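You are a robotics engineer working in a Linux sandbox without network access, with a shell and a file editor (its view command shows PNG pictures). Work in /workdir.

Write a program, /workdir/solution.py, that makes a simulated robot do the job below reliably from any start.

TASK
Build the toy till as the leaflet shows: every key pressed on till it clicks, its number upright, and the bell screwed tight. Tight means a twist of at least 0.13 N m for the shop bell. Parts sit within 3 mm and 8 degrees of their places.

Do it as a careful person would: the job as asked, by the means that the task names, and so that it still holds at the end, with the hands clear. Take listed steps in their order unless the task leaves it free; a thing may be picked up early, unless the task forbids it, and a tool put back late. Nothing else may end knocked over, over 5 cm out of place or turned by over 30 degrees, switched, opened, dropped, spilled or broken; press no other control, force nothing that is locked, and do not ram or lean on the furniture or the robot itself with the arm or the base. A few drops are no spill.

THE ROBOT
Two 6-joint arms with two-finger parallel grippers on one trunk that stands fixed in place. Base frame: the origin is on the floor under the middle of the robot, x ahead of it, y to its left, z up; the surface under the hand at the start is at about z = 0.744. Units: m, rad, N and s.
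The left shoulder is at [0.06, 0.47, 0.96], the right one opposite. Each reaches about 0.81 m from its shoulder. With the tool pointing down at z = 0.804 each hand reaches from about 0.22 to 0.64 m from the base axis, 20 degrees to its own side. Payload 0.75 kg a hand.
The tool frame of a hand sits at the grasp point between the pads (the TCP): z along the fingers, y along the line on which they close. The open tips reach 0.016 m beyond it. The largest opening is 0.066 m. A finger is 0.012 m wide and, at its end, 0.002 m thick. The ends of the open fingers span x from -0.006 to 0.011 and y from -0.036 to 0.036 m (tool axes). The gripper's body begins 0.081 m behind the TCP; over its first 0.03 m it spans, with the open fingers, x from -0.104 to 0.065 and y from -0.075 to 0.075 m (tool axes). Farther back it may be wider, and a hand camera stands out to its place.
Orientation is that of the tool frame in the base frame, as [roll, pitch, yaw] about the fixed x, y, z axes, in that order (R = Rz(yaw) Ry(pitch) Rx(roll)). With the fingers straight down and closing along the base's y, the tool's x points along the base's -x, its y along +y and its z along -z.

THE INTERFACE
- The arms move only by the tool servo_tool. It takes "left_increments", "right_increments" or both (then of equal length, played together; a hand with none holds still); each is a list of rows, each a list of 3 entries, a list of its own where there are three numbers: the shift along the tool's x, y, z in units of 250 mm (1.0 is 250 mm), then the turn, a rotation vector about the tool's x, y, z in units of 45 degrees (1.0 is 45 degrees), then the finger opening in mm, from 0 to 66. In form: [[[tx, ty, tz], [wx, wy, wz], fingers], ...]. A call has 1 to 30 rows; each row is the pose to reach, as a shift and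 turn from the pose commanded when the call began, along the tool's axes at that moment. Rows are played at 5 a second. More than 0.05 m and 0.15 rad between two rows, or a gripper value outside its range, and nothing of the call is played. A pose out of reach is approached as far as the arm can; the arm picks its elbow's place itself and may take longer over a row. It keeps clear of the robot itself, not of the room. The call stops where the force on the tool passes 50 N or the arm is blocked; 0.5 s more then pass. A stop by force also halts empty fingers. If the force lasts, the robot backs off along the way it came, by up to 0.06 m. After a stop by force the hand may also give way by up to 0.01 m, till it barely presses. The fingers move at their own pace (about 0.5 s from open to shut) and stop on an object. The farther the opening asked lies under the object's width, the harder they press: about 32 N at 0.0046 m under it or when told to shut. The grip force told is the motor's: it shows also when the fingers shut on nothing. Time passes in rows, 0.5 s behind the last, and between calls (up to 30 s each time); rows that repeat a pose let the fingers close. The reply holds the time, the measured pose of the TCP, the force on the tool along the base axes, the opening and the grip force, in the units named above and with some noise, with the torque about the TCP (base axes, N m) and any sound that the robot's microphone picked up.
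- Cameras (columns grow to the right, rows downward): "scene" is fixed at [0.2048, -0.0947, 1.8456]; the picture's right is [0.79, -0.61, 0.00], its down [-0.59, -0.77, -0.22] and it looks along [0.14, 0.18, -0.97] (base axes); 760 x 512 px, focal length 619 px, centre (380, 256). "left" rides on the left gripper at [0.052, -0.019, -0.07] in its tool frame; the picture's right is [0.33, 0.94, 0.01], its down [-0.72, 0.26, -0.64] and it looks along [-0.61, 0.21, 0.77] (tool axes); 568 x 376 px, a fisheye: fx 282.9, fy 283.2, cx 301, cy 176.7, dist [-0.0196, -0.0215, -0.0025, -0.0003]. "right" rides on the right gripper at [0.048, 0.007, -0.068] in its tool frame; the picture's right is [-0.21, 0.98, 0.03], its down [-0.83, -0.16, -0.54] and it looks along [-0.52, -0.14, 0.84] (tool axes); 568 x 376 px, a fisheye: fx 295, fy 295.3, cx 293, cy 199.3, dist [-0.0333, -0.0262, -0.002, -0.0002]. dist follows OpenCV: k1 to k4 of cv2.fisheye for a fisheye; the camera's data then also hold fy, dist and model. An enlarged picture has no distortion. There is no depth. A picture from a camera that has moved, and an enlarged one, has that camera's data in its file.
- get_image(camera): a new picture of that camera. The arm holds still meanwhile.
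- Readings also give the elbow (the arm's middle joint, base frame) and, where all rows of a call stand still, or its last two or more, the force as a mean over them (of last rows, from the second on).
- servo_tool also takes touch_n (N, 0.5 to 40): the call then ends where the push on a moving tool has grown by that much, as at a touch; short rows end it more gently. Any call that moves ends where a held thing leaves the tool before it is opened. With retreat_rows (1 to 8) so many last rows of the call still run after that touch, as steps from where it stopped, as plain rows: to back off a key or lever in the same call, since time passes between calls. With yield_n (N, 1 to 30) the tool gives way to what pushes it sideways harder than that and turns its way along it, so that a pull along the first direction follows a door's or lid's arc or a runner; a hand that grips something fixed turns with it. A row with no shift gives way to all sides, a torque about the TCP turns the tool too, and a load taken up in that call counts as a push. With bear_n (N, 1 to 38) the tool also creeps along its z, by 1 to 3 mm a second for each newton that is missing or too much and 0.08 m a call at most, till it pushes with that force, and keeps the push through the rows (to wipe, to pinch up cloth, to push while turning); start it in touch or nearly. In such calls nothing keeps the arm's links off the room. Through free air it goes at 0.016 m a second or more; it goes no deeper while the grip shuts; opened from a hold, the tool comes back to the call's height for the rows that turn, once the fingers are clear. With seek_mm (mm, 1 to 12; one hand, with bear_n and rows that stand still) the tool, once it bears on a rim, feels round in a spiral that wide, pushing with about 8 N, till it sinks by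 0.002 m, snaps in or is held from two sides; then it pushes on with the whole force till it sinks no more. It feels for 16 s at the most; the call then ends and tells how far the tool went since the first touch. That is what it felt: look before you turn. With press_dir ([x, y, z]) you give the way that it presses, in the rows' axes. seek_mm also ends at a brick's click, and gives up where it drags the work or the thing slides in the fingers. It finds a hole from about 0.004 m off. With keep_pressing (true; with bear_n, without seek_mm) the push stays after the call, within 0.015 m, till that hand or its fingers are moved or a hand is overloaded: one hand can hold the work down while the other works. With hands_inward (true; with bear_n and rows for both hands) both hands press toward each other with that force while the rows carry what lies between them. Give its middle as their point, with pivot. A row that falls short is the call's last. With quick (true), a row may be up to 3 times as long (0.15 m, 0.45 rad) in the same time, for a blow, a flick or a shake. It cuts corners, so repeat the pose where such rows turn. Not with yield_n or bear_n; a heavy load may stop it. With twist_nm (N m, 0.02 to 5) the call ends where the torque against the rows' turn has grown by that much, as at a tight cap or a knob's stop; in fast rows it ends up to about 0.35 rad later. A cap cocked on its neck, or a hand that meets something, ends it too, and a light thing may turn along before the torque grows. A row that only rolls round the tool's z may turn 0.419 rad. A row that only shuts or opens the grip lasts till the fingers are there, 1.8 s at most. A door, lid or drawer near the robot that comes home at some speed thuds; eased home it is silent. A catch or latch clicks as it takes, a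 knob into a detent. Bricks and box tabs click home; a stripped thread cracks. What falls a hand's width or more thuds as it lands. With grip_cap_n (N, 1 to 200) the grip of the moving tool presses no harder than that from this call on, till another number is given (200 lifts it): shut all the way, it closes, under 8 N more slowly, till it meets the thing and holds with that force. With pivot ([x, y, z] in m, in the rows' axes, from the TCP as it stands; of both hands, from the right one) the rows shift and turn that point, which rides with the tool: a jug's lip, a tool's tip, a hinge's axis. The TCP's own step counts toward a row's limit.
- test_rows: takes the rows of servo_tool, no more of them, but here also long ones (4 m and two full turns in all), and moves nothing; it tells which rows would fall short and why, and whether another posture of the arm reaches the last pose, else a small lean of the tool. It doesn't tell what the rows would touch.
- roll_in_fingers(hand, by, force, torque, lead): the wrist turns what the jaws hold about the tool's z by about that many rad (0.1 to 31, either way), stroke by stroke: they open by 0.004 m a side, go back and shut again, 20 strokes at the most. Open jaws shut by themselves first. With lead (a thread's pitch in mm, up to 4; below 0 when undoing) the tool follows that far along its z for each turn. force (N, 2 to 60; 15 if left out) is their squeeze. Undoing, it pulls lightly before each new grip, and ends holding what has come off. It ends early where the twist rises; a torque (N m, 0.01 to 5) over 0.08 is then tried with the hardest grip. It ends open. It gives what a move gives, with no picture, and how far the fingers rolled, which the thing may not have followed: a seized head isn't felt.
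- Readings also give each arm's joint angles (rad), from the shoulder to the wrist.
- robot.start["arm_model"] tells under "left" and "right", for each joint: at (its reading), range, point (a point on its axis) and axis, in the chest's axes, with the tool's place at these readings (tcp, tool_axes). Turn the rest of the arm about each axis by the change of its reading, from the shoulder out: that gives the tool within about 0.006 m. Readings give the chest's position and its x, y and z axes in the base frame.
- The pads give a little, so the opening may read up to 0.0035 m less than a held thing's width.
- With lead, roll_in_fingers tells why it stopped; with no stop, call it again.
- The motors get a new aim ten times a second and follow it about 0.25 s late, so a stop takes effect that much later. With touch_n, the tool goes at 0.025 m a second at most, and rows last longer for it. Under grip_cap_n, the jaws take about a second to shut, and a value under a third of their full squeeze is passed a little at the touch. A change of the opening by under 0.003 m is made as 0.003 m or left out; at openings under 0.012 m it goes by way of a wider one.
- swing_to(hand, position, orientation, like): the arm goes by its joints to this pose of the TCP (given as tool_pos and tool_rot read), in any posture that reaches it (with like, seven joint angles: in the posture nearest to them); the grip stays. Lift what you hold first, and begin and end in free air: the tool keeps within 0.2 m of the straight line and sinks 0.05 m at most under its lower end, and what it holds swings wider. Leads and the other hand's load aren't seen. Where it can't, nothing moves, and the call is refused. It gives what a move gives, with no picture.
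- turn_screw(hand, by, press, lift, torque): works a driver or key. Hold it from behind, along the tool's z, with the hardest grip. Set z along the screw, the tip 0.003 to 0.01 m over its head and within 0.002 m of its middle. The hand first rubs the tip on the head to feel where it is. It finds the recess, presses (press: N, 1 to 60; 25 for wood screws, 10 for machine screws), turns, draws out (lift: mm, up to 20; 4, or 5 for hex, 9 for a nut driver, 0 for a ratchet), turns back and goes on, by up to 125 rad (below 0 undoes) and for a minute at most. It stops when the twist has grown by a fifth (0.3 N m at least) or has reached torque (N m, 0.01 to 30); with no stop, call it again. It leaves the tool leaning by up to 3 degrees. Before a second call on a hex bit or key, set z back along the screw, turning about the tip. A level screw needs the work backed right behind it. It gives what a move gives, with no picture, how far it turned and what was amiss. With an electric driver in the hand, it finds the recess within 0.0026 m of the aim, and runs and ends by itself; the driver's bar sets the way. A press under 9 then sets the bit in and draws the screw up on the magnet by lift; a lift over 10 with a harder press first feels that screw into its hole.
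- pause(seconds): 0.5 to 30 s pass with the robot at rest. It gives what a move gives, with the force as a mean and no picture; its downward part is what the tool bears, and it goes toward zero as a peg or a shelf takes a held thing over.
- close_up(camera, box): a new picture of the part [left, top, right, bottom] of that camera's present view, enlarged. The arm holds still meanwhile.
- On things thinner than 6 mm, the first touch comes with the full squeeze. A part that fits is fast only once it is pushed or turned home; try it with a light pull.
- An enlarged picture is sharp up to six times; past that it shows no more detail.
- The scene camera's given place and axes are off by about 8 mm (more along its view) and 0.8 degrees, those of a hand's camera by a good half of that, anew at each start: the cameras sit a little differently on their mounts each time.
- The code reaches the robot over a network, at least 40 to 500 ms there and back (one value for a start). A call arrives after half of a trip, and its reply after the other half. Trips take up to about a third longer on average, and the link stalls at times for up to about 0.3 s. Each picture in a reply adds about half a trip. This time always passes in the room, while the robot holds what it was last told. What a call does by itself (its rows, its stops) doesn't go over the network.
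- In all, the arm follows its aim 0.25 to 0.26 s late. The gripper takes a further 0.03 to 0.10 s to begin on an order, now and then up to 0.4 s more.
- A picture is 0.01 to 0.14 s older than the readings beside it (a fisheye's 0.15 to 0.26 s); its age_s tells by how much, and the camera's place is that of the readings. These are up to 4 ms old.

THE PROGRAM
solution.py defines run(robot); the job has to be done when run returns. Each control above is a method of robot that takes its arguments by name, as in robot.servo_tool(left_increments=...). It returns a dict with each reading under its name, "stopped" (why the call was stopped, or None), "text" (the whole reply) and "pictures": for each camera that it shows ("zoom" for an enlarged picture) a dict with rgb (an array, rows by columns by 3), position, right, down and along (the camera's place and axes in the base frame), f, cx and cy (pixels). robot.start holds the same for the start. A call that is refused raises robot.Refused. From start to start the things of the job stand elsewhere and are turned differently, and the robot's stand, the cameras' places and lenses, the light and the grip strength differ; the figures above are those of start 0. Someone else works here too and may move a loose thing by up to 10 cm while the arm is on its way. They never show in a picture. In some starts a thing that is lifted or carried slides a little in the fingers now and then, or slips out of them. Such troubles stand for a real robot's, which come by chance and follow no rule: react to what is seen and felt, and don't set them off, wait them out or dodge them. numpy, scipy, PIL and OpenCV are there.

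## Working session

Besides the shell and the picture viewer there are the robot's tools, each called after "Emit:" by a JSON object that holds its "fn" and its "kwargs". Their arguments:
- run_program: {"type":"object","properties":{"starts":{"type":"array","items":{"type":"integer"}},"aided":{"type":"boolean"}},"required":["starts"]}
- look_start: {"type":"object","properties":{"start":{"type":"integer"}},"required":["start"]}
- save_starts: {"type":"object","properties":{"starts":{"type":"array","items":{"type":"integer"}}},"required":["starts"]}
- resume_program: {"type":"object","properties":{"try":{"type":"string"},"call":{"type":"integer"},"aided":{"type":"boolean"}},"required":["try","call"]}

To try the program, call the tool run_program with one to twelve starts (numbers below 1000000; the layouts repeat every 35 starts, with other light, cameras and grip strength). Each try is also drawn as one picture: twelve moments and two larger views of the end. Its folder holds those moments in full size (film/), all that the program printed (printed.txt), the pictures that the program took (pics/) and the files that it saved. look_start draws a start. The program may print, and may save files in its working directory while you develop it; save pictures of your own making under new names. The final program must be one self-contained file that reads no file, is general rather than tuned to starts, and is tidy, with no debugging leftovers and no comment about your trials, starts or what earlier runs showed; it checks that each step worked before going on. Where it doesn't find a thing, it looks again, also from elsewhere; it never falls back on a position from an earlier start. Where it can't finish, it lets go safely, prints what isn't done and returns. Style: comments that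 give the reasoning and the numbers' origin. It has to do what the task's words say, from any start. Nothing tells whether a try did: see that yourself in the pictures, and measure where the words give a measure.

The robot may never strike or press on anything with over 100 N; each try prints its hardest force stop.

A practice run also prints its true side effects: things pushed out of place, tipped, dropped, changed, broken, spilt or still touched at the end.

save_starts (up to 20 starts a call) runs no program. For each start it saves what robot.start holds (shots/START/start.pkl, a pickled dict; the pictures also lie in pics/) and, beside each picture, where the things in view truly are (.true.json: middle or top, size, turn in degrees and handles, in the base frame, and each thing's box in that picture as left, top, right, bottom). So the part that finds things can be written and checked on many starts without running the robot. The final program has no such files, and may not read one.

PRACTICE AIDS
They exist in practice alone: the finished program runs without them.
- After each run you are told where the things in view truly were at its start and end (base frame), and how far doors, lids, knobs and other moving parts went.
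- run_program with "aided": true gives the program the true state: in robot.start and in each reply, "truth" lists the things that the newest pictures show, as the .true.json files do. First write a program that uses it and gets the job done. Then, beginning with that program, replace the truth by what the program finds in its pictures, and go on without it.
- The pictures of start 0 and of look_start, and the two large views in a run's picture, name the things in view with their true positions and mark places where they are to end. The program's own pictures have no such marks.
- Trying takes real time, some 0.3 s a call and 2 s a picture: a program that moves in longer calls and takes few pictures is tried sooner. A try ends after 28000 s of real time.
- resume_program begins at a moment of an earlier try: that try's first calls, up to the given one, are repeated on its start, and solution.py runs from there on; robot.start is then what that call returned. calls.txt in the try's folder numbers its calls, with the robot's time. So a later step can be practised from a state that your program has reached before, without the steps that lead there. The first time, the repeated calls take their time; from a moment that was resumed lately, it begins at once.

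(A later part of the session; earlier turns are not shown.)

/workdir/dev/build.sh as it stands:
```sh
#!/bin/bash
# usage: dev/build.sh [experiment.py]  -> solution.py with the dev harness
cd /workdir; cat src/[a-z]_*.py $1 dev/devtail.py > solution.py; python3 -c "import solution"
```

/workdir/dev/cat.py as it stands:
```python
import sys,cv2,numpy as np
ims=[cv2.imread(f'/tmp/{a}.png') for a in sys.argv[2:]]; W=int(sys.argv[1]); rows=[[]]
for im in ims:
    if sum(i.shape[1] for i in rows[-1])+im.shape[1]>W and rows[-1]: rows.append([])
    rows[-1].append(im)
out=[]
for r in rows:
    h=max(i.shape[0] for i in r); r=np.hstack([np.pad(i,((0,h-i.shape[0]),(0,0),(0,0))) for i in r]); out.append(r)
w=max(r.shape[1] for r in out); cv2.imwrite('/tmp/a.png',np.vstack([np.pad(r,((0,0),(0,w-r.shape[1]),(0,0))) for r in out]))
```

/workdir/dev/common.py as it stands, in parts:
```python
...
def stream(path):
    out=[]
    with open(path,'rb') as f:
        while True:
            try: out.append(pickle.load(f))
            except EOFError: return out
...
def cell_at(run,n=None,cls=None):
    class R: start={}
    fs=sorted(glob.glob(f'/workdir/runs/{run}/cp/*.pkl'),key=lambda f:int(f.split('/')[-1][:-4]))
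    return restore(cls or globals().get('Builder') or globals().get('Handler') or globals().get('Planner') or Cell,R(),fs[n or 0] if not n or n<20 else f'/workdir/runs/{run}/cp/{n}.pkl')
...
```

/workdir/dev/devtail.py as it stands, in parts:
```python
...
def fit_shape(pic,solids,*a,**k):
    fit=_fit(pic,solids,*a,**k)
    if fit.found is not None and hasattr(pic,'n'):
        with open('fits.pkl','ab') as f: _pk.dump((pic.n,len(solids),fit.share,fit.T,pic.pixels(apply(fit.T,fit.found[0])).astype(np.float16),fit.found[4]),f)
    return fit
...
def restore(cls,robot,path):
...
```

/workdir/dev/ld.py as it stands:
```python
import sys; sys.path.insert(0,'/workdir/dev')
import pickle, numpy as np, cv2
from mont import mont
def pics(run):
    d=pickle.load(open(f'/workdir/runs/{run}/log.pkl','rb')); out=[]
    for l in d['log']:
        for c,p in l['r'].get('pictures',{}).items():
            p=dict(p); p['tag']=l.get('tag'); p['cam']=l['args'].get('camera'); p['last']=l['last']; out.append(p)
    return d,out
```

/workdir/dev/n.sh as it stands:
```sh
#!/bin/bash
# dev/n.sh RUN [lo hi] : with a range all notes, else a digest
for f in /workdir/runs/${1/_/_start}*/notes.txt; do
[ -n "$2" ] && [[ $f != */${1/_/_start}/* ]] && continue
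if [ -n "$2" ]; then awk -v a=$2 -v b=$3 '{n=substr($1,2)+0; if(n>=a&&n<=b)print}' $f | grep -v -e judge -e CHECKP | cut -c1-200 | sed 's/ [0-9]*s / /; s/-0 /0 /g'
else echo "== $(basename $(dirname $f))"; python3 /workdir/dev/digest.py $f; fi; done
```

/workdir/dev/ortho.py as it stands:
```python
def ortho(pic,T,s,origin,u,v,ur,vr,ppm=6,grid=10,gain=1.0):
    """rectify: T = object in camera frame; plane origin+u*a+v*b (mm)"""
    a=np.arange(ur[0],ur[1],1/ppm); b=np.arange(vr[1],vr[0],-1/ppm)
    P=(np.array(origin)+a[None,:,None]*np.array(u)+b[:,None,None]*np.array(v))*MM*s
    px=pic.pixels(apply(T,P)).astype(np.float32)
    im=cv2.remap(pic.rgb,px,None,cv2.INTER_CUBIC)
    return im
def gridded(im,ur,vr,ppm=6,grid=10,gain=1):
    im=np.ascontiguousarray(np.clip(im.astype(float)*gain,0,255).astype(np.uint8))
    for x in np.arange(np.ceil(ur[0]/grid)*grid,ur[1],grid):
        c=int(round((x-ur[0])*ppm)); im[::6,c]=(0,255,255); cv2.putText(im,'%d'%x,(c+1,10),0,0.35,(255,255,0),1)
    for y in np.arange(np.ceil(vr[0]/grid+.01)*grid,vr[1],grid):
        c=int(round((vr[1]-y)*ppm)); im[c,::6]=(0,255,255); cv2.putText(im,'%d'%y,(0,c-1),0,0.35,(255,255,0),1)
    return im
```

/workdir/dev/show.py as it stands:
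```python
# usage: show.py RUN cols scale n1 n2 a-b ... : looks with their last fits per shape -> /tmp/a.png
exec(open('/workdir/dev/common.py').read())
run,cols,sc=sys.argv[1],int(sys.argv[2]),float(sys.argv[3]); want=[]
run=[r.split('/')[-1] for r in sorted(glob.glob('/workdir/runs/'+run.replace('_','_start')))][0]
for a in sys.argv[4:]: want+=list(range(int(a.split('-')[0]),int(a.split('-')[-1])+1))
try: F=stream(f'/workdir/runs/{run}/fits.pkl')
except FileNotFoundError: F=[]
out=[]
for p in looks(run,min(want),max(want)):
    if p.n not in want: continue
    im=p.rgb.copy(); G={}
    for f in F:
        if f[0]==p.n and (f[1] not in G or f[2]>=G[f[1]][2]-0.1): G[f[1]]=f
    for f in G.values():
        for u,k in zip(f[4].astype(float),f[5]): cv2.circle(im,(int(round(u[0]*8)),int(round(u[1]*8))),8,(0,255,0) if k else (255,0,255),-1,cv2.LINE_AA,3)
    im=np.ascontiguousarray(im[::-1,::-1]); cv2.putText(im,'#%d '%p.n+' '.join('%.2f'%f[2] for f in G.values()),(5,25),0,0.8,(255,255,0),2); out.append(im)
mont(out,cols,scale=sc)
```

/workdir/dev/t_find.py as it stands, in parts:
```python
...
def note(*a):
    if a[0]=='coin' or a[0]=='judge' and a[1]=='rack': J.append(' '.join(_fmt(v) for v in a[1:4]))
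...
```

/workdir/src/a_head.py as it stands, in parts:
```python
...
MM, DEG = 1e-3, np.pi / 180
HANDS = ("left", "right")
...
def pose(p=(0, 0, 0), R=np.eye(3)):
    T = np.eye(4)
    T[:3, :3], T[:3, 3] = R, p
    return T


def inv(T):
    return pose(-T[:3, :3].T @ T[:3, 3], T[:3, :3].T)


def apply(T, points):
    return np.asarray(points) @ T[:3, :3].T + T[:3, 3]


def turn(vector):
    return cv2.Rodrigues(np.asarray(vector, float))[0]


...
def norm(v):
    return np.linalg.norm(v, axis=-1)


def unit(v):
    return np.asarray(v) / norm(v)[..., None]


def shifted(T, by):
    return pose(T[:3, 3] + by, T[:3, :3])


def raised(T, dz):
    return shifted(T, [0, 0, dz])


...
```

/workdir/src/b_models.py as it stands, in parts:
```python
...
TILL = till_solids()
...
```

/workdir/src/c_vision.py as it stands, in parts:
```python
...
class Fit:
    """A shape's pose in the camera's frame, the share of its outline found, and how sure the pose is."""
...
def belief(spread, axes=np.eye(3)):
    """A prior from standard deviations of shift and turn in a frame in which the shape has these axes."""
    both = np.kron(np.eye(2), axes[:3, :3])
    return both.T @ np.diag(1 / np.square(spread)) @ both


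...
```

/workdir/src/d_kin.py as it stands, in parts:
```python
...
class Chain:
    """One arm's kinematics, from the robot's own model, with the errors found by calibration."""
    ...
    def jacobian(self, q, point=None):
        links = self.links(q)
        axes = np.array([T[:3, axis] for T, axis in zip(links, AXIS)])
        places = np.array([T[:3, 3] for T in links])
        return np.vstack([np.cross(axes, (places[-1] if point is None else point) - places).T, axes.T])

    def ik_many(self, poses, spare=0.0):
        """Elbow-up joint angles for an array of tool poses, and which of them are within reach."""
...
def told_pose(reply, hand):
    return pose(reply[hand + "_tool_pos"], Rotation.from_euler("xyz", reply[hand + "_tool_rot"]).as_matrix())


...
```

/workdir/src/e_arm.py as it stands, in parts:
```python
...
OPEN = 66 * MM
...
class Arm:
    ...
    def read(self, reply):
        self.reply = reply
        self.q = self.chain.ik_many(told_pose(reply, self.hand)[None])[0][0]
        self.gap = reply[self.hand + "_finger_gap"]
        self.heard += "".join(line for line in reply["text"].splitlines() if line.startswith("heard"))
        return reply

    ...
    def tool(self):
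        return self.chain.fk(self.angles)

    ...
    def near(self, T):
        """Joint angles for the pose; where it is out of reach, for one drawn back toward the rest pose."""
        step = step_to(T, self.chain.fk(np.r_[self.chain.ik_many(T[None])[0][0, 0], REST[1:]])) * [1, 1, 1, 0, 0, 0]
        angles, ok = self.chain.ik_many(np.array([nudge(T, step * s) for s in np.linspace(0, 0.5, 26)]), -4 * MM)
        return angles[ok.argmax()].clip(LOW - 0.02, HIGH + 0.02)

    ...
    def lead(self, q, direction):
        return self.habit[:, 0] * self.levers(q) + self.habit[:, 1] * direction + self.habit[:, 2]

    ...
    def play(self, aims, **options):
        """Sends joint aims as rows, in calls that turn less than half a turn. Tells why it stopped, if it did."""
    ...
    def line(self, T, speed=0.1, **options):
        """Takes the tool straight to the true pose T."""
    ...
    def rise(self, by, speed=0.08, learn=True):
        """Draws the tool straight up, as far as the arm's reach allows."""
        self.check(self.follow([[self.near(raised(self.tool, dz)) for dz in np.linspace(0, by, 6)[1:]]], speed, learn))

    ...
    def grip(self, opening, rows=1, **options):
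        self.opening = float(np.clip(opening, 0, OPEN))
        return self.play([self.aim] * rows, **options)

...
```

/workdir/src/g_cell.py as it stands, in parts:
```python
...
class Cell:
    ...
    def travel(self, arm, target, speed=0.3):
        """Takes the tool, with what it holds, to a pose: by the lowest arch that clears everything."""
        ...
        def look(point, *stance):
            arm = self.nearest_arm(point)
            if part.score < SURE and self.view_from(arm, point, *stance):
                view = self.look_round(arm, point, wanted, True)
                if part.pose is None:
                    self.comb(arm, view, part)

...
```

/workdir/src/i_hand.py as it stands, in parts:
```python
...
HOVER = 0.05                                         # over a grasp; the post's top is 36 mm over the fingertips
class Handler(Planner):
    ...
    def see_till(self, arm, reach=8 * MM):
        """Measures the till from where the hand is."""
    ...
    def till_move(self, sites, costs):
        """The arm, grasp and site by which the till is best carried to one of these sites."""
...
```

View /tmp/a.png

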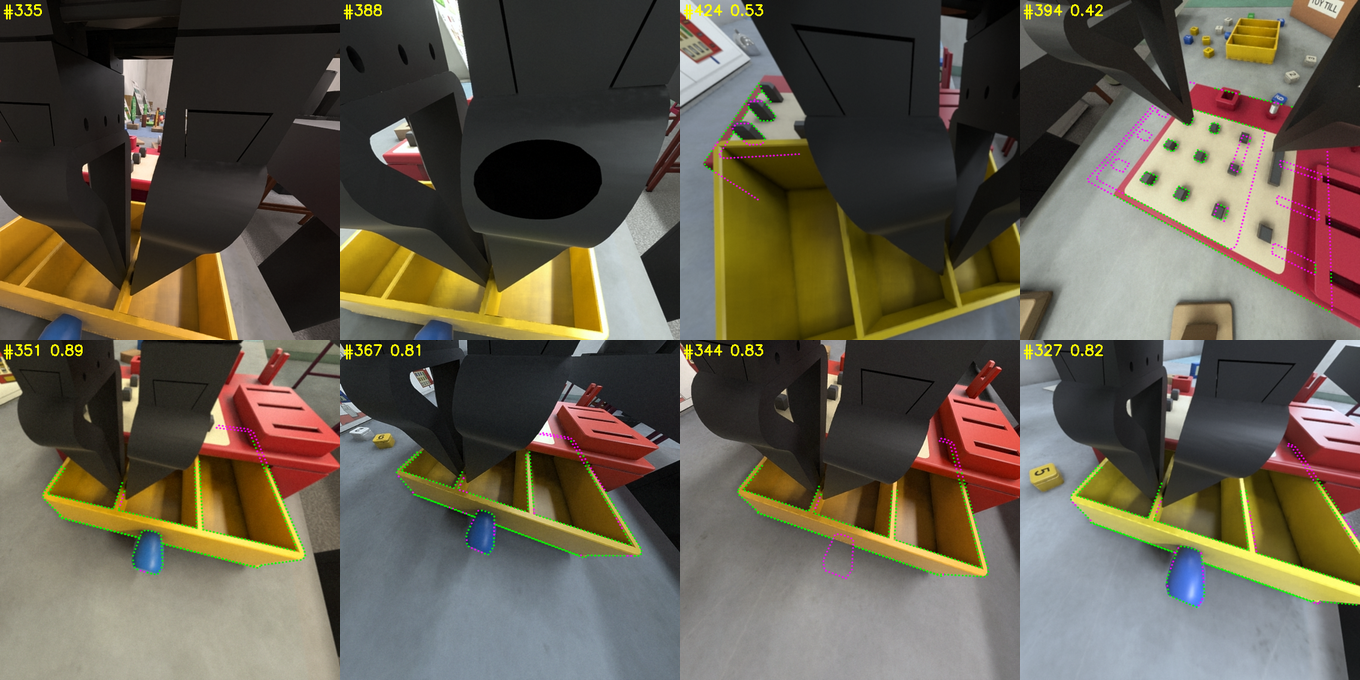

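```bash
cd /workdir && export OMP_NUM_THREADS=1; python3 - <<'E'
import pickle,numpy as np
np.set_printoptions(precision=2,suppress=True,linewidth=200)
exec(open('/workdir/dev/common.py').read())
o=[]
for s in range(35):
    st=pickle.load(open(f'shots/{s}/start.pkl','rb')); p=st['pictures']['scene']
    o.append([*p['position'],p['along'][2],p['f'],'dist' in p,*[Chain(st,h).mount[k,3]*1e3 for h in HANDS for k in range(3)]])
o=np.array(o,float); np.set_printoptions(precision=2); print(o.min(0),o.max(0),sep='\n')
E
for s in 61 62 66; do grep -A9 "held drawer" runs/027_start$s/notes.txt | grep -e see_till -e feed; done; dev/n.sh 027_67 355 395 | cut -c1-250;  dev/n.sh 027_63 325 345| cut -c1-250; grep "judge drawer" runs/027_start65/notes.txt | head -3
```

```text
[ -0.15  -0.82   1.09  -0.99 551.1    0.    44.24 -19.36 -69.92  43.21   7.37 -71.38]
[  0.28   0.95   2.23  -0.31 703.4    0.    56.94  -6.68 -63.4   55.82  21.   -63.45]
#326 352s see_till 0.97 [1.8 0.28 0.61 -4.3 -6.5 0.09]
#329 354s see_till 0.97 [-0.34 -0.13 0 -2.6 -0.2 -4.3]
#335 360s see_till 0.99 [-0.91 2.4 0.37 -0.15 1.1 -20.8]
#336 360s feed <0.9 -45.4 -0.1 y2.3 t0.3>
#338 362s see_till 0.99 [-0.64 -1.1 0.51 -1.4 2 2.9]
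#341 364s see_till 1 [0.79 1.4 -0.47 1.3 -0.85 -3.8]
#344 367s see_till 1 [0.13 3.1 -0.32 0.3 -0.57 -18.7]
#345 367s feed <2.3 -43.0 0.6 y1.6 t0.1>
#347 370s see_till 0.95 [-0.47 -0.43 0.43 -0.2 -2 -1.2]
#348 370s feed <1.0 -20.0 -0.4 y0.0 t0.1>
#350 372s see_till 0.99 [0.44 0.32 -0.46 0.45 -2.3 -1.2]
#351 372s feed <-1.0 -1.2 0.2 y-0.1 t0.1>
#355 377s see_till 0.97 [-0.12 0.36 0.67 -0.52 3 -0.33]
#358 380s see_till 0.97 [0.4 -0.74 -0.45 0.25 1.4 -0.52]
#365 392s see_till 0.97 [-0.59 3.5 0.42 0.3 0.79 -8.3]
#351 433s see_till 0.97 [0.78 -0.59 1.2 -1.2 -2.2 -4.9]
#354 436s see_till 0.96 [-0.71 -0.44 0.23 -0.96 -1.1 -0.68]
#360 443s see_till 0.95 [-0.47 -0.85 -0.38 -0.42 -4 9.3]
#361 443s feed <-0.3 -39.7 0.5 y-0.6 t0.2>
#363 446s see_till 0.92 [-2 -2.1 0.58 -0.17 4.1 22.4]
#364 446s feed <-0.5 -18.7 -0.7 y-1.6 t0.3>
#366 449s see_till 0.95 [1.7 1.6 0.17 0.34 3.7 -25.1]
#367 449s feed <1.5 -2.2 -0.8 y1.4 t0.4>
#371 454s see_till 0.98 [1.2 1.8 -0.07 2.3 -7.4 -4.1]
#374 457s see_till 0.99 [-0.21 0.32 -0.55 2.4 1.8 2.3]
#381 470s see_till 0.98 [0.31 -0.18 0.37 -1.7 -2 -3.9]
#311 391s see_till 0.77 [-0.76 -0.52 -0.41 -0.73 -0.17 5.7]
#314 393s see_till 0.81 [0.3 0.05 -0.07 -0.68 0.74 -1.6]
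#320 401s see_till 0.84 [-0.8 -0.3 0.68 0.43 -4.2 -19.8]
#321 401s feed <4.3 -43.7 0.3 y1.2 t0.4>
#323 405s see_till 0.89 [0.63 -0.06 -0.51 -1.3 3 7.5]
#324 405s feed <0.3 -20.2 0.2 y-0.3 t0.4>
#326 408s see_till 0.98 [-1.3 -1 0.29 -1.3 2.9 11.8]
#327 408s feed <0.4 0.6 -0.7 y-0.6 t0.3>
#331 414s see_till 0.98 [1.3 1.4 0.14 -0.19 -2.3 -4.3]
#334 418s see_till 0.95 [-0.38 0.07 -0.36 3.6 0.33 0.37]
#341 432s see_till 0.98 [-0.35 5.2 0.48 -2.4 0.74 -6.5]
#344 436s see_till 1 [0.19 -0.41 0.29 -0.08 -1 0.81]
#355 see_again drawer 0.95 [0.45 -0.17 0 0 0 -0.14]
#355 till_move [[1.1 <27.0 2.4 68.9 y-90.0 t165.0> <360.0 60.0 731.0 y180.0 t0.0>] [inf <27.0 -7.6 70.2 y90.0 t180.0> <360.0 60.0 731.0 y180.0 t0.0>]]
#358 see_till 0.98 [-1.2 0.32 0.01 -6.4 8.8 -3.6]
#361 steer 1 [1.5 -1.2 -0.45]
#362 grip till 8.9 9.1 32.8
#364   REPLY servo_tool [stopped in row 6 (left hand): the force on the tool passed its limit at 50 N (the readings are from after the stop); the commanded pose is now the measured one]
#364 TROUBLE the left arm was stopped: stopped in row 6 (left hand): the force on the tool passed its limit at 50 N (the readings are from after the stop); the commanded pose is now the measured 
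#371 find_till_again 1 <411.2 74.4 730.7 y-8.5 t0.7>
#376 coin silver [-0.03 0.1 0.36] 1
#376 see_again silver 1 [-0.07 -0.16 0 3.4 0 1.1]
#379 see_again 9 0.96 [0.17 0.16 0 0 0 -0.66]
#381 see_again 2 0.97 [-0.04 -0.03 0 0 0 -1.4]
#383 see_again 3 0.96 [-0.11 -0.13 0 0 0 -0.15]
#385 see_again 5 0.96 [0.14 0.1 0 0 0 -1.5]
#387 see_again 7 0.99 [0.04 -0.14 0 0 0 -0.22]
#389 see_again 6 0.95 [-0.02 -0.03 0 0 0 -1]
#391 see_again drawer 0.94 [0.22 0.18 0 0 0 -0.19]
#391 till_move [[0.7 <27.0 -1.0 70.2 y-90.0 t180.0> <360.0 60.0 731.0 y180.0 t0.0>] [inf <27.0 -7.6 70.2 y90.0 t180.0> <360.0 60.0 731.0 y180.0 t0.0>]]
#394 see_till 0.42 [12.5 5.1 1.1 0.9 -7 -26]
#394 TROUBLE the till is not seen where it was
#326 see_again 0 0.97 [-0.95 0.06 0 0 0 -0.06]
#328 see_again drawer 0.95 [-0.71 3.1 0 0 0 1.9]
#328 till_move [[1.4 <25.8 -6.1 68.1 y-90.0 t157.5> <400.0 20.0 731.3 y180.0 t0.0>] [inf <25.8 -7.4 67.9 y90.0 t180.0> <400.0 20.0 731.3 y180.0 t0.0>]]
#331 see_till 0.98 [-0.25 0.29 -0.12 -2 -0.65 -2]
#333 steer 0 [0.9 1.5 -1]
#334 grip till 8.7 8.7 33.2
#336   REPLY servo_tool [stopped in row 7 (left hand): the force on the tool passed its limit at 50 N (the readings are from after the stop); the commanded pose is now the measured one]
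#336 TROUBLE the left arm was stopped: stopped in row 7 (left hand): the force on the tool passed its limit at 50 N (the readings are from after the stop); the commanded pose is now the measured 
#342 find_till_again 1 <471.6 70.4 731.8 y-82.9 t0.3>
#76 78s judge drawer <482.6 276.6 748.4 y90.8 t0.0> 0.87 1 0.98 1.2
#271 290s judge drawer <482.6 276.7 748.4 y90.8 t0.0> 0.97 1 1 1.2
#294 334s judge drawer <482.9 276.6 748.4 y90.9 t0.0> 0.92 0.85 0.84 1.3
```

```bash
cd /workdir && export OMP_NUM_THREADS=1; cat dev/forces.py | head -8; python3 - <<'E'
exec(open('/workdir/dev/common.py').read())
for run,n in (('027_start63',336),('027_start67',364)):
    C={c[0]:c for c in stream(f'runs/{run}/calls.pkl')}
    for k in range(n-2,n+3):
        r=C[k][3]; print(k,C[k][1],np.array(r['left_tool_pos'])*1e3,r['left_contact_force'],r['left_finger_gap'])
    T=told_pose(C[n-1][3],'left')
    print([np.round(apply(T,np.array(r[0])*.25)*1e3).astype(int).tolist() for r in C[n][2]['left_increments']][:10])
E
python3 dev/show.py 027_63 2 0.6 331 342; cp /tmp/a.png /tmp/1.png; python3 dev/show.py 027_67 2 0.6 358 371; cp /tmp/a.png /tmp/2.png; python3 dev/show.py 027_65 2 0.6 76 271;  cp /tmp/a.png /tmp/3.png; grep -m2 -A3 "see_again bell" runs/027_start61/notes.txt | head -5; grep -e "judge bell" -e "find bell" runs/027_start66/notes.txt | head -8;  grep -e "judge bell" runs/027_start61/notes.txt | head -5; python3 dev/cat.py 1400 1 2 3
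```

```text
# usage: forces.py RUN lo hi : per call pose, gap, force
exec(open('/workdir/dev/common.py').read())
run=sys.argv[1].replace('_','_start'); lo,hi=int(sys.argv[2]),int(sys.argv[3])
for n,name,k,r in stream(f'/workdir/runs/{run}/calls.pkl'):
    if lo<=n<=hi and name not in('close_up',):
        h=k.get('hand') or ('left' if 'left_increments' in k else 'right'); T=told_pose(r,h); rows=k.get(h+'_increments')
        print(n,name[:5],h[0],'%.0fs'%r['t'],_fmt(T),'cmd',(T[:3,:3]@rows[-1][0]*250 if rows else ''),'F',np.array(r[h+'_contact_force']),'T',np.round(r[h+'_wrist_torque'],2).tolist(),'gap %.1f'%(r[h+'_finger_gap']*1e3))
334 servo_tool [529.7  55.9 798.9] [-0.7, -0.3, 4.1] 0.0087
335 servo_tool [522.6  60.1 810.4] [12.6, -13.6, -15.5] 0.0087
336 servo_tool [468.4  39.7 799.2] [-11.6, 12.4, -0.5] 0.009
337 servo_tool [466.3  43.9 798.6] [8.6, -11.5, -3.1] 0.0087
338 servo_tool [466.   44.3 798.5] [-2.4, 3.2, 0.9] 0.0198
[[504, 63, 776], [493, 55, 783], [483, 47, 790], [472, 39, 797], [460, 32, 804], [449, 25, 811], [438, 19, 818], [426, 13, 825], [414, 8, 832], [403, 3, 838]]
362 servo_tool [491.9  55.7 808.3] [-11.8, 9.8, 2.5] 0.0089
363 servo_tool [487.5  60.6 832.5] [1.2, -1.4, -12.3] 0.0092
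364 servo_tool [441.2  64.2 808.6] [-11.1, 8.2, -1.1] 0.0096
365 servo_tool [441.3  66.8 808.5] [10.2, -9.1, -2.4] 0.0092
366 servo_tool [441.3  67.7 808.4] [8.6, -8.8, -1.9] 0.0198
[[472, 64, 811], [461, 60, 820], [450, 57, 828], [438, 55, 836], [426, 54, 844], [413, 53, 852], [401, 53, 859], [390, 53, 865], [384, 54, 868], [381, 54, 869]]
#371 401s see_again bell 0.9 [-1.5 0.71 0 0 0 43.3]
#374 405s steer 1 [0.37 -0.84 0.02]
#375 406s grip bell 32 33.2 33.4
#381 418s plan bell right 0.05 0.64 <420.0 -500.0 752.0 y180.0 t180.0> None
#383 421s see_again bell 0 [0.71 3.4 0 0 0 407]
#192 184s judge bell <264.8 -342.8 746.0 y-18.4 t0.0> 0.88 1 0.96 1.8
#381 486s judge bell <290.8 -426.0 746.0 y-8.4 t0.0> 0.61 1 0.99 1.7
#390 496s judge bell <187.6 -439.3 746.0 y-1.7 t0.0> 0.61 1 1 0.27
#393 496s judge bell <185.8 -465.4 746.0 y0.8 t0.0> 0.67 0.71 1 0.26
#398 507s judge bell <292.4 -430.4 746.0 y5.0 t0.0> 0.88 1 0.98 1.8
#398 507s find bell 0.77 <292.4 -430.4 746.0 y5.0 t0.0>
#401 513s judge bell <295.2 -432.0 746.0 y14.3 t0.0> 0.64 1 0.99 1.9
#406 516s judge bell <291.8 -428.6 746.0 y-14.2 t0.0> 0.72 1 0.97 1.8
#159 112s judge bell <693.9 -334.7 739.1 y4.7 t0.0> 0.92 1 0.94 0.83
#371 401s judge bell <692.3 -334.1 739.1 y7.1 t0.0> 0.95 1 0.96 1.4
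#386 424s judge bell <418.5 -499.0 739.1 y-11.0 t0.0> 0.85 1 0.98 1.6
#391 428s judge bell <419.1 -499.1 739.1 y10.0 t0.0> 0.83 1 0.99 1.3
#396 434s judge bell <418.6 -499.0 739.1 y-2.6 t0.0> 0.82 1 0.98 1.5
```

View /tmp/a.png

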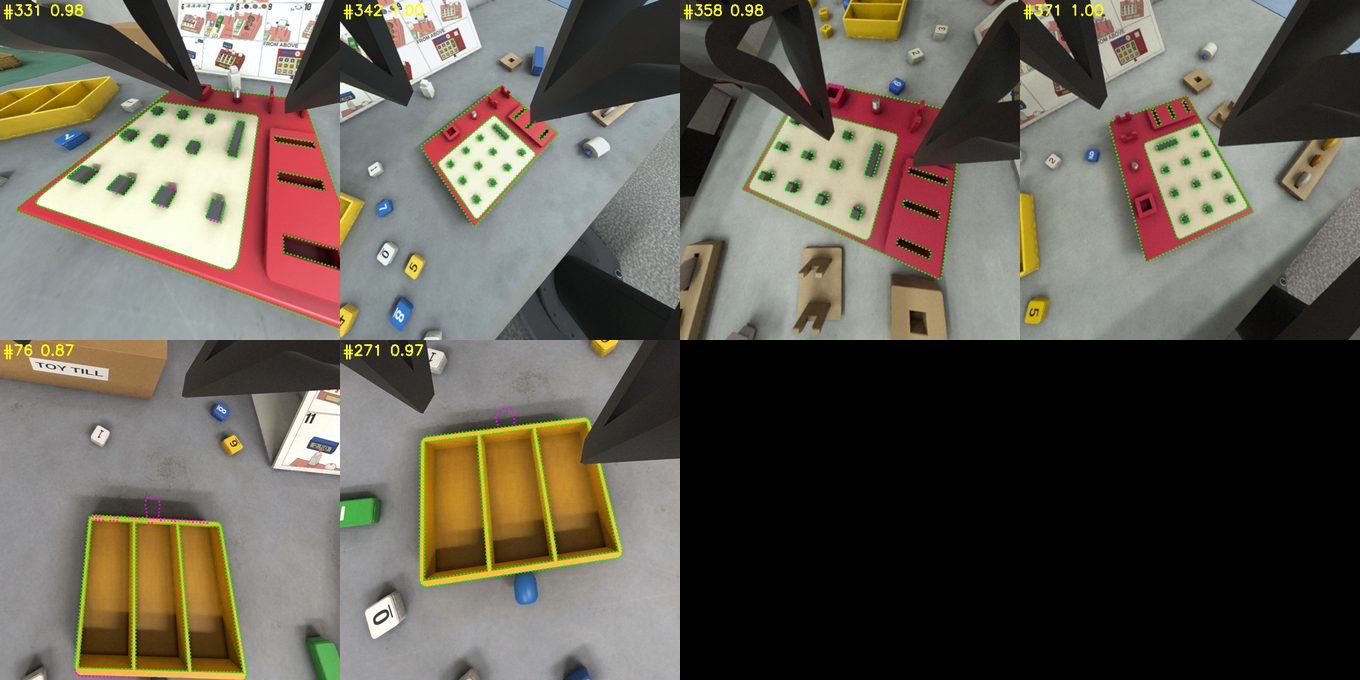

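```bash
cd /workdir && export OMP_NUM_THREADS=1; for r in 025_40 025_44 025_57 027_60 027_61 027_62 027_63 027_64 027_65 027_66 027_67; do for n in $(grep "grip till" runs/${r/_/_start}/notes.txt | cut -d' ' -f1 | tr -d '#'); do echo == $r; python3 dev/forces.py $r $n $((n+4)) | sed 's/servo //; s/ T .*//; s/  */ /g'; done; done
```

```text
== 025_40
250 l 329s <536.9 29.5 816.2 y134.1 t157.2> cmd [0. 0. 0.] F [ 0.8 -1.4 2.5]
251 l 331s <529.6 36.1 825.0 y134.0 t161.0> cmd [ 7. -6.2 66.2] F [ 8.3 -6.9 -14.7]
252 l 337s <372.7 20.1 834.8 y134.6 t159.4> cmd [-167. -15.6 -10.9] F [ 7.3 -9.4 -11.4]
253 l 341s <397.9 25.7 876.3 y82.6 t172.6> cmd [ 24.1 -24. 22.4] F [-10.3 11.1 -6.8]
254 l 346s <410.0 45.5 854.0 y18.1 t158.2> cmd [ 18.5 2.4 -34.1] F [ 0.8 -2.2 -4.4]
== 025_44
262 r 290s <488.9 -18.8 813.5 y-69.0 t151.1> cmd [0. 0. 0.] F [1.9 0.2 7.2]
263 r 292s <487.1 -22.8 837.3 y-70.2 t152.7> cmd [ 6.2 7. 65.7] F [ 1.3 1.1 -11.2]
264 r 295s <386.0 7.5 841.7 y-69.9 t152.2> cmd [-108. 30.7 -2.5] F [11.2 11.4 -8.4]
265 r 300s <403.7 18.9 851.9 y-133.0 t159.2> cmd [ 18.1 -12.7 -3.7] F [ -6.1 -12.1 -4.4]
266 r 304s <409.0 34.5 852.7 y-155.3 t149.4> cmd [ 7.9 9.8 -2.8] F [ 0.4 -1. -1.3]
== 025_57
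380 r 445s <429.2 -72.0 805.5 y-84.6 t173.0> cmd [0. 0. 0.] F [-6.5 -6.2 1. ]
381 r 447s <427.5 -74.7 839.7 y-84.5 t173.8> cmd [ 2.9 2.6 58.7] F [ 0.7 1.1 -9.1]
382 r 451s <331.8 3.2 860.1 y-84.3 t173.7> cmd [-100.6 79.5 21.2] F [ 0.5 0.5 -8.7]
383 r 453s <332.2 4.6 861.6 y-88.2 t173.7> cmd [ 0.2 1.6 -0. ] F [ 0.4 -1.2 -8.9]
384 r 456s <332.0 6.4 805.7 y-88.1 t173.1> cmd [ -5.9 -7.6 -82.5] F [2.6 2.5 9.1]
== 027_60
316 l 390s <510.1 12.9 814.3 y106.1 t155.5> cmd [0. 0. 0.] F [ 1.8 -1.9 2.4]
317 l 392s <502.7 19.7 823.4 y107.1 t158.8> cmd [ 4. -8. 63.5] F [ 9.3 -7.9 -15.4]
318 l 397s <353.0 47.3 842.5 y107.0 t157.3> cmd [-157.9 30.5 -2.2] F [ 7.1 -9.7 -9.9]
319 l 402s <384.0 40.9 856.1 y45.3 t166.5> cmd [ 14. -30.6 -2.5] F [-9.6 10. -6.5]
320 l 406s <398.3 60.1 840.6 y1.3 t158.9> cmd [ 20.8 9. -20.4] F [ 2.3 -3.4 -5.6]
== 027_61
303 r 310s <525.9 -61.8 797.1 y-99.7 t157.9> cmd [0. 0. 0.] F [-8.7 -5.8 1.9]
304 r 312s <521.1 -65.4 827.9 y-100.3 t159.4> cmd [ 5.4 6.2 63.8] F [ 2.1 2.1 -10.6]
305 r 317s <384.0 18.7 874.8 y-99.6 t158.5> cmd [-145.8 81.2 40.7] F [ 8.4 12.1 -7.1]
306 r 322s <406.3 31.9 881.9 y-161.4 t154.9> cmd [ 22.1 -12.2 -7. ] F [ -6.5 -11.6 -3. ]
307 r 326s <405.0 32.1 800.9 y-161.0 t155.0> cmd [ -1.5 -5.1 -90.2] F [-2.1 -4.8 1.9]
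== 027_62
329 r 390s <479.6 -96.5 796.2 y11.3 t176.0> cmd [0. 0. 0.] F [-4.3 -1.4 3.5]
330 r 392s <475.1 -101.5 822.0 y10.8 t174.5> cmd [ 4. 7.3 61.8] F [ 2. 2.3 -12.1]
331 r 396s <354.3 -16.4 832.9 y11.3 t174.5> cmd [-129.5 85.1 5.4] F [ 8.1 13.3 -10.2]
332 r 403s <334.0 19.8 840.0 y-88.8 t175.6> cmd [37.6 16. -6. ] F [-2.8 -5.7 -6. ]
333 r 405s <333.9 18.2 794.9 y-88.4 t175.2> cmd [ -0.5 -5.5 -58.8] F [-0.1 -0.5 6.7]
== 027_63
334 l 480s <529.7 55.9 798.9 y-174.5 t159.5> cmd [0. 0. 0.] F [-0.7 -0.3 4.1]
335 l 482s <522.6 60.1 810.4 y-175.2 t162.1> cmd [ 4.8 -9.9 65.6] F [ 12.6 -13.6 -15.5]
336 l 484s <468.4 39.7 799.2 y-174.7 t163.2> cmd [-134.7 -69.4 39.4] F [-11.6 12.4 -0.5]
337 l 487s <466.3 43.9 798.6 y-173.1 t159.1> cmd [-7.6 4.8 3. ] F [ 8.6 -11.5 -3.1]
338 l 489s <466.0 44.3 798.5 y-173.1 t159.1> cmd [0. 0. 0.] F [-2.4 3.2 0.9]
== 027_63
369 l 548s <469.2 43.3 799.8 y-173.4 t166.7> cmd [0. 0. 0.] F [ 0.9 -0.3 3.3]
370 l 550s <464.1 46.8 826.1 y-173.7 t168.1> cmd [ 5.6 -6.7 64.8] F [ 1.4 -0.7 -11. ]
371 l 553s <392.9 -4.1 865.2 y-174.1 t168.3> cmd [-73.7 -53.7 39.7] F [ 2.7 -3.2 -10.7]
372 l 559s <376.2 14.4 909.7 y117.2 t170.8> cmd [21. 20.6 36. ] F [ 8.8 -14.8 -7.1]
373 l 563s <371.1 26.5 877.1 y89.9 t164.3> cmd [ 0. 9. -53.9] F [-1.4 -0.6 -3.5]
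== 027_64
405 r 527s <561.2 -265.8 805.1 y-179.9 t179.8> cmd [0. 0. 0.] F [6.8 3. 5.1]
406 r 529s <558.6 -267.1 841.9 y-179.9 t178.8> cmd [ 6.6 1.8 61.6] F [ 3.5 1.9 -7.8]
407 r 535s <396.8 -88.4 858.4 y-180.0 t178.7> cmd [-167.6 181.3 16.1] F [10. 8.9 -6. ]
408 r 540s <370.7 -66.9 858.9 y102.9 t179.3> cmd [14.2 30.2 -0.8] F [ 8. 9. -5.3]
409 r 543s <370.4 -66.6 807.5 y102.7 t179.2> cmd [ -1. -6. -72.4] F [-1.4 -1.1 3.7]
== 027_65
281 r 307s <409.0 -75.3 813.2 y-31.4 t175.9> cmd [0. 0. 0.] F [-5.1 -7.8 1.4]
282 r 309s <406.8 -78.1 847.9 y-31.6 t174.9> cmd [ 3.9 3.7 58.6] F [ 0.6 1.5 -8.3]
283 r 313s <343.1 -32.7 885.0 y-31.9 t174.8> cmd [-69.6 45. 30.9] F [ 8. 12.2 -4.6]
284 r 318s <335.7 -5.4 888.9 y-94.7 t175.4> cmd [22.1 19.4 -6.7] F [ -6.8 -14.3 -5.6]
285 r 321s <337.3 -6.3 812.8 y-93.8 t175.3> cmd [ 0.2 -6.3 -84.1] F [0.9 2.2 2. ]
== 027_66
278 r 330s <425.7 -100.9 808.6 y-122.0 t178.4> cmd [0. 0. 0.] F [ 0. -0.3 3. ]
279 r 332s <423.9 -102.8 842.6 y-122.1 t179.3> cmd [ 4.1 7.2 59.3] F [ 1.5 1.8 -7.8]
280 r 336s <357.2 5.1 890.7 y-122.5 t179.3> cmd [-70.6 108.2 33. ] F [ -8.2 -15.3 -4.5]
281 r 340s <349.3 -16.6 882.5 y-79.3 t179.6> cmd [ 14.3 -20.4 5.1] F [ 5.3 9.8 -5.5]
282 r 343s <350.9 -15.8 808.2 y-79.6 t178.9> cmd [ -4. -2.2 -95.4] F [0.9 0.5 1.6]
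== 027_67
362 l 452s <491.9 55.7 808.3 y-98.9 t161.8> cmd [0. 0. 0.] F [-11.8 9.8 2.5]
363 l 454s <487.5 60.6 832.5 y-98.8 t163.1> cmd [ 5. -0.4 60. ] F [ 1.2 -1.4 -12.3]
364 l 456s <441.2 64.2 808.6 y-96.7 t164.9> cmd [-103.7 -10.6 42. ] F [-11.1 8.2 -1.1]
365 l 458s <441.3 66.8 808.5 y-97.9 t161.5> cmd [-6.5 6. 1.7] F [10.2 -9.1 -2.4]
366 l 460s <441.3 67.7 808.4 y-97.9 t161.5> cmd [0. 0. 0.] F [ 8.6 -8.8 -1.9]
== 027_67
423 l 560s <489.8 60.7 807.4 y-99.6 t169.1> cmd [0. 0. 0.] F [-7.2 7.7 4. ]
424 l 562s <487.3 64.0 834.0 y-99.4 t170.1> cmd [ 7.6 -1.3 64.5] F [ 8.7 -6.9 -11.1]
425 l 564s <456.4 67.3 807.0 y-98.3 t171.3> cmd [-103.7 -18.5 41.1] F [-13.2 9.7 -0.6]
426 l 566s <456.0 70.1 807.4 y-98.6 t168.7> cmd [-4. 7.1 3.4] F [ 11. -12.1 -2.3]
427 l 568s <456.4 71.1 807.2 y-98.5 t168.7> cmd [0. 0. 0.] F [ 9. -9.5 -1.4]
== 027_67
458 l 622s <456.0 69.0 807.1 y-98.4 t169.3> cmd [0. 0. 0.] F [-0.3 2.8 3.6]
459 l 624s <453.2 72.3 835.8 y-98.5 t170.2> cmd [ 8.5 -2.5 63.7] F [ 1.3 -0.9 -12.3]
460 l 627s <388.1 49.9 876.8 y-98.3 t170.0> cmd [-72. -21.2 35.7] F [ 10.5 -11.1 -8.8]
461 l 634s <337.3 51.8 880.1 y112.8 t175.7> cmd [40.3 26.3 -2.7] F [ 0.4 -0.9 -9.4]
462 l 637s <330.2 52.7 881.1 y90.2 t174.1> cmd [-6.3 3. 2.6] F [ 0.3 -0.7 -9.9]
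```

```bash
cd /workdir && export OMP_NUM_THREADS=1; cat > /tmp/t.py <<'E'
exec(open('/workdir/dev/common.py').read())
for run in sorted(glob.glob('runs/025_start[45][047]')+glob.glob('runs/027_*')):
    run=run[5:]; c=cell_at(run); C={x[0]:x for x in stream(f'runs/{run}/calls.pkl')}; far=0
    for l in open(f'runs/{run}/notes.txt'):
        w=l.split()
        if len(w)>3 and w[2]=='grip':
            n=int(w[0][1:]); h='left' if 'left_increments' in C[n][2] else 'right'; ch=c.arms[h].chain
            T0,T1=told_pose(C[n][3],h),told_pose(C[n+1][3],h); r=C[n+1][2][h+'_increments'][-1]
            Tc=T0@pose(np.array(r[0])*.25,turn(np.array(r[1])*45*DEG)); q=ch.ik_many(np.array([T0,T1,Tc]))[0]; reach=norm((T0[:3,3]-ch.shoulder)[:2])
            if w[3]=='till' or reach>0.64 and not far:
                far+=w[3]!='till'
                print(run[-2:],w[3],'s%.2f r%.2f'%(c.scale,reach),'rise %.0f'%((T1-T0)[2,3]*1e3),'lag',(q[2]-q[1])*1e3,'moved',(q[1]-q[0])[[1,2,4]]*1e3,'lever',ch.jacobian(q[1])[2,[1,2,4]]*1e2)
E
python3 /tmp/t.py | sed 's/  */ /g'
```

```text
40 till s0.95 r0.65 rise 9 lag [ -1. -70.8 -33.2 4.3 2.8 -13.8] moved [ -4.1 -38.2 108.6] lever [-63.9 -35.8 -6.5]
44 till s1.01 r0.62 rise 24 lag [ 1.5 -49.6 -32.7 9.1 9.2 -1.9] moved [-26.3 -39.1 84.2] lever [-61.3 -33.1 -2.6]
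57 till s0.92 r0.54 rise 34 lag [ 1.2 -38.5 -13. -2.6 9.9 8. ] moved [-49.4 -30.9 98.3] lever [-54. -29.5 -1.3]
60 till s1.07 r0.64 rise 9 lag [ -5.2 -70.5 -27. -0.6 -0.4 -2.6] moved [ -9.1 -28.7 99.9] lever [-63. -35.1 -5.7]
61 till s0.98 r0.62 rise 31 lag [ 4.5 -34.8 -34.7 -8.8 4.7 14.1] moved [-51.6 -14.4 92.2] lever [-61.2 -34.4 -5.4]
61 bell s0.98 r0.65 rise 45 lag [ 5.5 -24.5 -3.5 -0. 6.1 5.7] moved [-79. 0.1 72.8] lever [-65.1 -36.7 -8.3]
62 till s0.97 r0.56 rise 26 lag [ 3.1 -58. -13.4 5.7 -7.9 3.4] moved [-26. -36.6 104.5] lever [-55.5 -27.8 1.3]
63 till s0.99 r0.63 rise 11 lag [ -5.4 -73.3 -25.5 7.1 3.2 9.9] moved [ -3.7 -42.3 97.7] lever [-61.6 -32.8 -3.1]
63 till s0.99 r0.59 rise 26 lag [ 0.7 -49.7 -29.3 3.4 3.7 9.4] moved [-35.9 -25.1 91.7] lever [-58.4 -31.2 -2. ]
64 drawer s1.07 r0.68 rise 14 lag [ -3.9 -68. -16. -11. -12.4 -6.8] moved [-44.4 16.6 73.2] lever [-66.4 -37.6 -7.3]
64 till s1.07 r0.54 rise 37 lag [ -1.1 -37.5 -15.6 -0.3 -1.3 -1.3] moved [-47.8 -38.3 104.5] lever [-53.8 -28.3 0.4]
65 till s0.95 r0.53 rise 35 lag [ 0. -37.3 -15.1 -3.1 2.1 3.8] moved [-42.8 -40.3 106.2] lever [-52.3 -27.3 1.4]
66 till s1.05 r0.52 rise 34 lag [ 5.8 -41.6 -13. -5.4 -4.5 -8.5] moved [-44.6 -40.3 108.1] lever [-51.7 -28. -0.1]
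67 till s1.04 r0.60 rise 24 lag [ 4.3 -58.5 -2.9 -3.4 -4.2 -5.5] moved [-25.6 -38.4 102.5] lever [-59. -31.5 -1.8]
67 till s1.04 r0.59 rise 27 lag [ 6.1 -64.4 0.9 -2.3 -7.7 -7.2] moved [-15.4 -62.5 111.9] lever [-58.9 -30.8 -1.1]
67 till s1.04 r0.56 rise 29 lag [ 6.7 -51.7 -20. -1.2 5.2 -6.9] moved [-31.6 -42.6 106.4] lever [-55.8 -29.8 -1. ]
```

```bash
cd /workdir && export OMP_NUM_THREADS=1; ls runs/027_start63/cp; cat > /tmp/x.py <<'E'
def run(robot):
    c = restore(Builder, robot, '/workdir/runs/027_start63/cp/328.pkl')
    till=c.till
    cost, arm, k, _ = c.till_move([c.site], 0)
    grasp, arm.opening = till.grasps[k], OPEN
    c.travel(arm, raised(till.pose @ grasp, HOVER)); c.see_till(arm)
    T=till.pose@grasp
    arm.grip(0.03); arm.line(T,0.08); arm.grip(0,2)
    def go(d,rows=5):
        q=arm.near(shifted(T,d))-arm.chain.offsets
        aim=q+arm.lead(q,0)
        arm.play(list(np.linspace(arm.aim,aim,rows+1)[1:])+[aim])
        for k in range(2):
            note('go',np.array(d)*1e3,(arm.tool-T)[:3,3]*1e3,(q-arm.q)*1e3,arm.reply['left_contact_force'])
            arm.read(robot.pause(seconds=2))
    for z in (0.02,0.04,0.06,0.08): go([0,0,z])
    def see():
        pic=arm.look(apply(arm.tool@inv(grasp),TILL[0].points*1.15))
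        f=Fit(inv(grasp@arm.chain.mount))
        for r,s in((0.02,2*MM),(0.005,0.5*MM)): f=fit_shape(pic,till.solids,f.T,belief([0.01]*3+[0.1]*3),r,pic.fingers,s)
        note('till',f.share,pic.pose@f.T)
    see()
    u=unit(c.site[:3,3]-till.pose[:3,3])
    for s in (0.03,0.06,0.1,0.14): go(u*s+[0,0,0.08])
    see()
    for z in (0.06,0.04,0.02,0): go(u*0.14+[0,0,z])
    arm.grip(0.03); arm.rise(0.05)
E
dev/build.sh /tmp/x.py
```

```text
185.pkl
328.pkl
364.pkl
378.pkl
386.pkl
409.pkl
427.pkl
445.pkl
463.pkl
481.pkl
499.pkl
```

Emit:
{"fn": "resume_program", "kwargs": {"try": "027_start63", "call": 328}}

```text
start 63: the program ran to its end; ended at 578 s after 46 calls; force stops 3, the hardest at 50 N; side effects: none; picture: runs/028_start63/film.png
truly, at the start (base frame, m): till body middle [0.534, 0.08, 0.77], turned -84.0 degrees; cash insert middle [0.529, 0.422, 0.748], turned 129.0 degrees; display post middle [0.673, 0.114, 0.764], turned 133.0 degrees; price display middle [0.584, -0.19, 0.751], turned 131.0 degrees; paper roll middle [0.343, -0.106, 0.747], turned 82.0 degrees; gold play coin middle [0.372, -0.289, 0.752], turned -92.0 degrees; silver play coin middle [0.375, -0.196, 0.75], turned -92.0 degrees; brown play coin middle [0.374, -0.243, 0.748], turned 88.0 degrees; number five key middle [0.398, 0.207, 0.739], turned -93.0 degrees; number seven key middle [0.396, 0.12, 0.739], turned 93.0 degrees; number two key middle [0.31, 0.196, 0.739], turned -95.0 degrees; number nine key middle [0.293, 0.393, 0.739], turned 5.0 degrees; number one key middle [0.568, 0.287, 0.739], turned -178.0 degrees; number zero key middle [0.32, 0.248, 0.739], turned 35.0 degrees; number eight key middle [0.434, 0.235, 0.739], turned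 162.0 degrees; number three key middle [0.379, -0.014, 0.739], turned -36.0 degrees
truly, at the end (base frame, m): till body middle [0.415, 0.015, 0.784], turned -84.0 degrees; cash insert middle [0.529, 0.422, 0.748], turned 129.0 degrees; display post middle [0.673, 0.114, 0.764], turned 133.0 degrees; price display middle [0.584, -0.19, 0.751], turned 131.0 degrees; paper roll middle [0.342, -0.107, 0.747], turned 82.0 degrees; gold play coin middle [0.372, -0.289, 0.752], turned -92.0 degrees; silver play coin middle [0.375, -0.196, 0.75], turned -92.0 degrees; brown play coin middle [0.374, -0.243, 0.748], turned 88.0 degrees; number five key middle [0.389, 0.272, 0.739], turned -60.0 degrees; number seven key middle [0.491, 0.29, 0.739], turned 179.0 degrees; number two key middle [0.307, 0.282, 0.739], turned -120.0 degrees; number nine key middle [0.293, 0.393, 0.739], turned 5.0 degrees; number one key middle [0.568, 0.287, 0.739], turned -178.0 degrees; number zero key middle [0.428, 0.304, 0.739], turned 120.0 degrees; number eight key middle [0.356, 0.305, 0.739], turned 119.0 degrees; number three key middle [0.339, 0.362, 0.739], turned -120.0 degrees
real 84 s, cpu 1 s
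```

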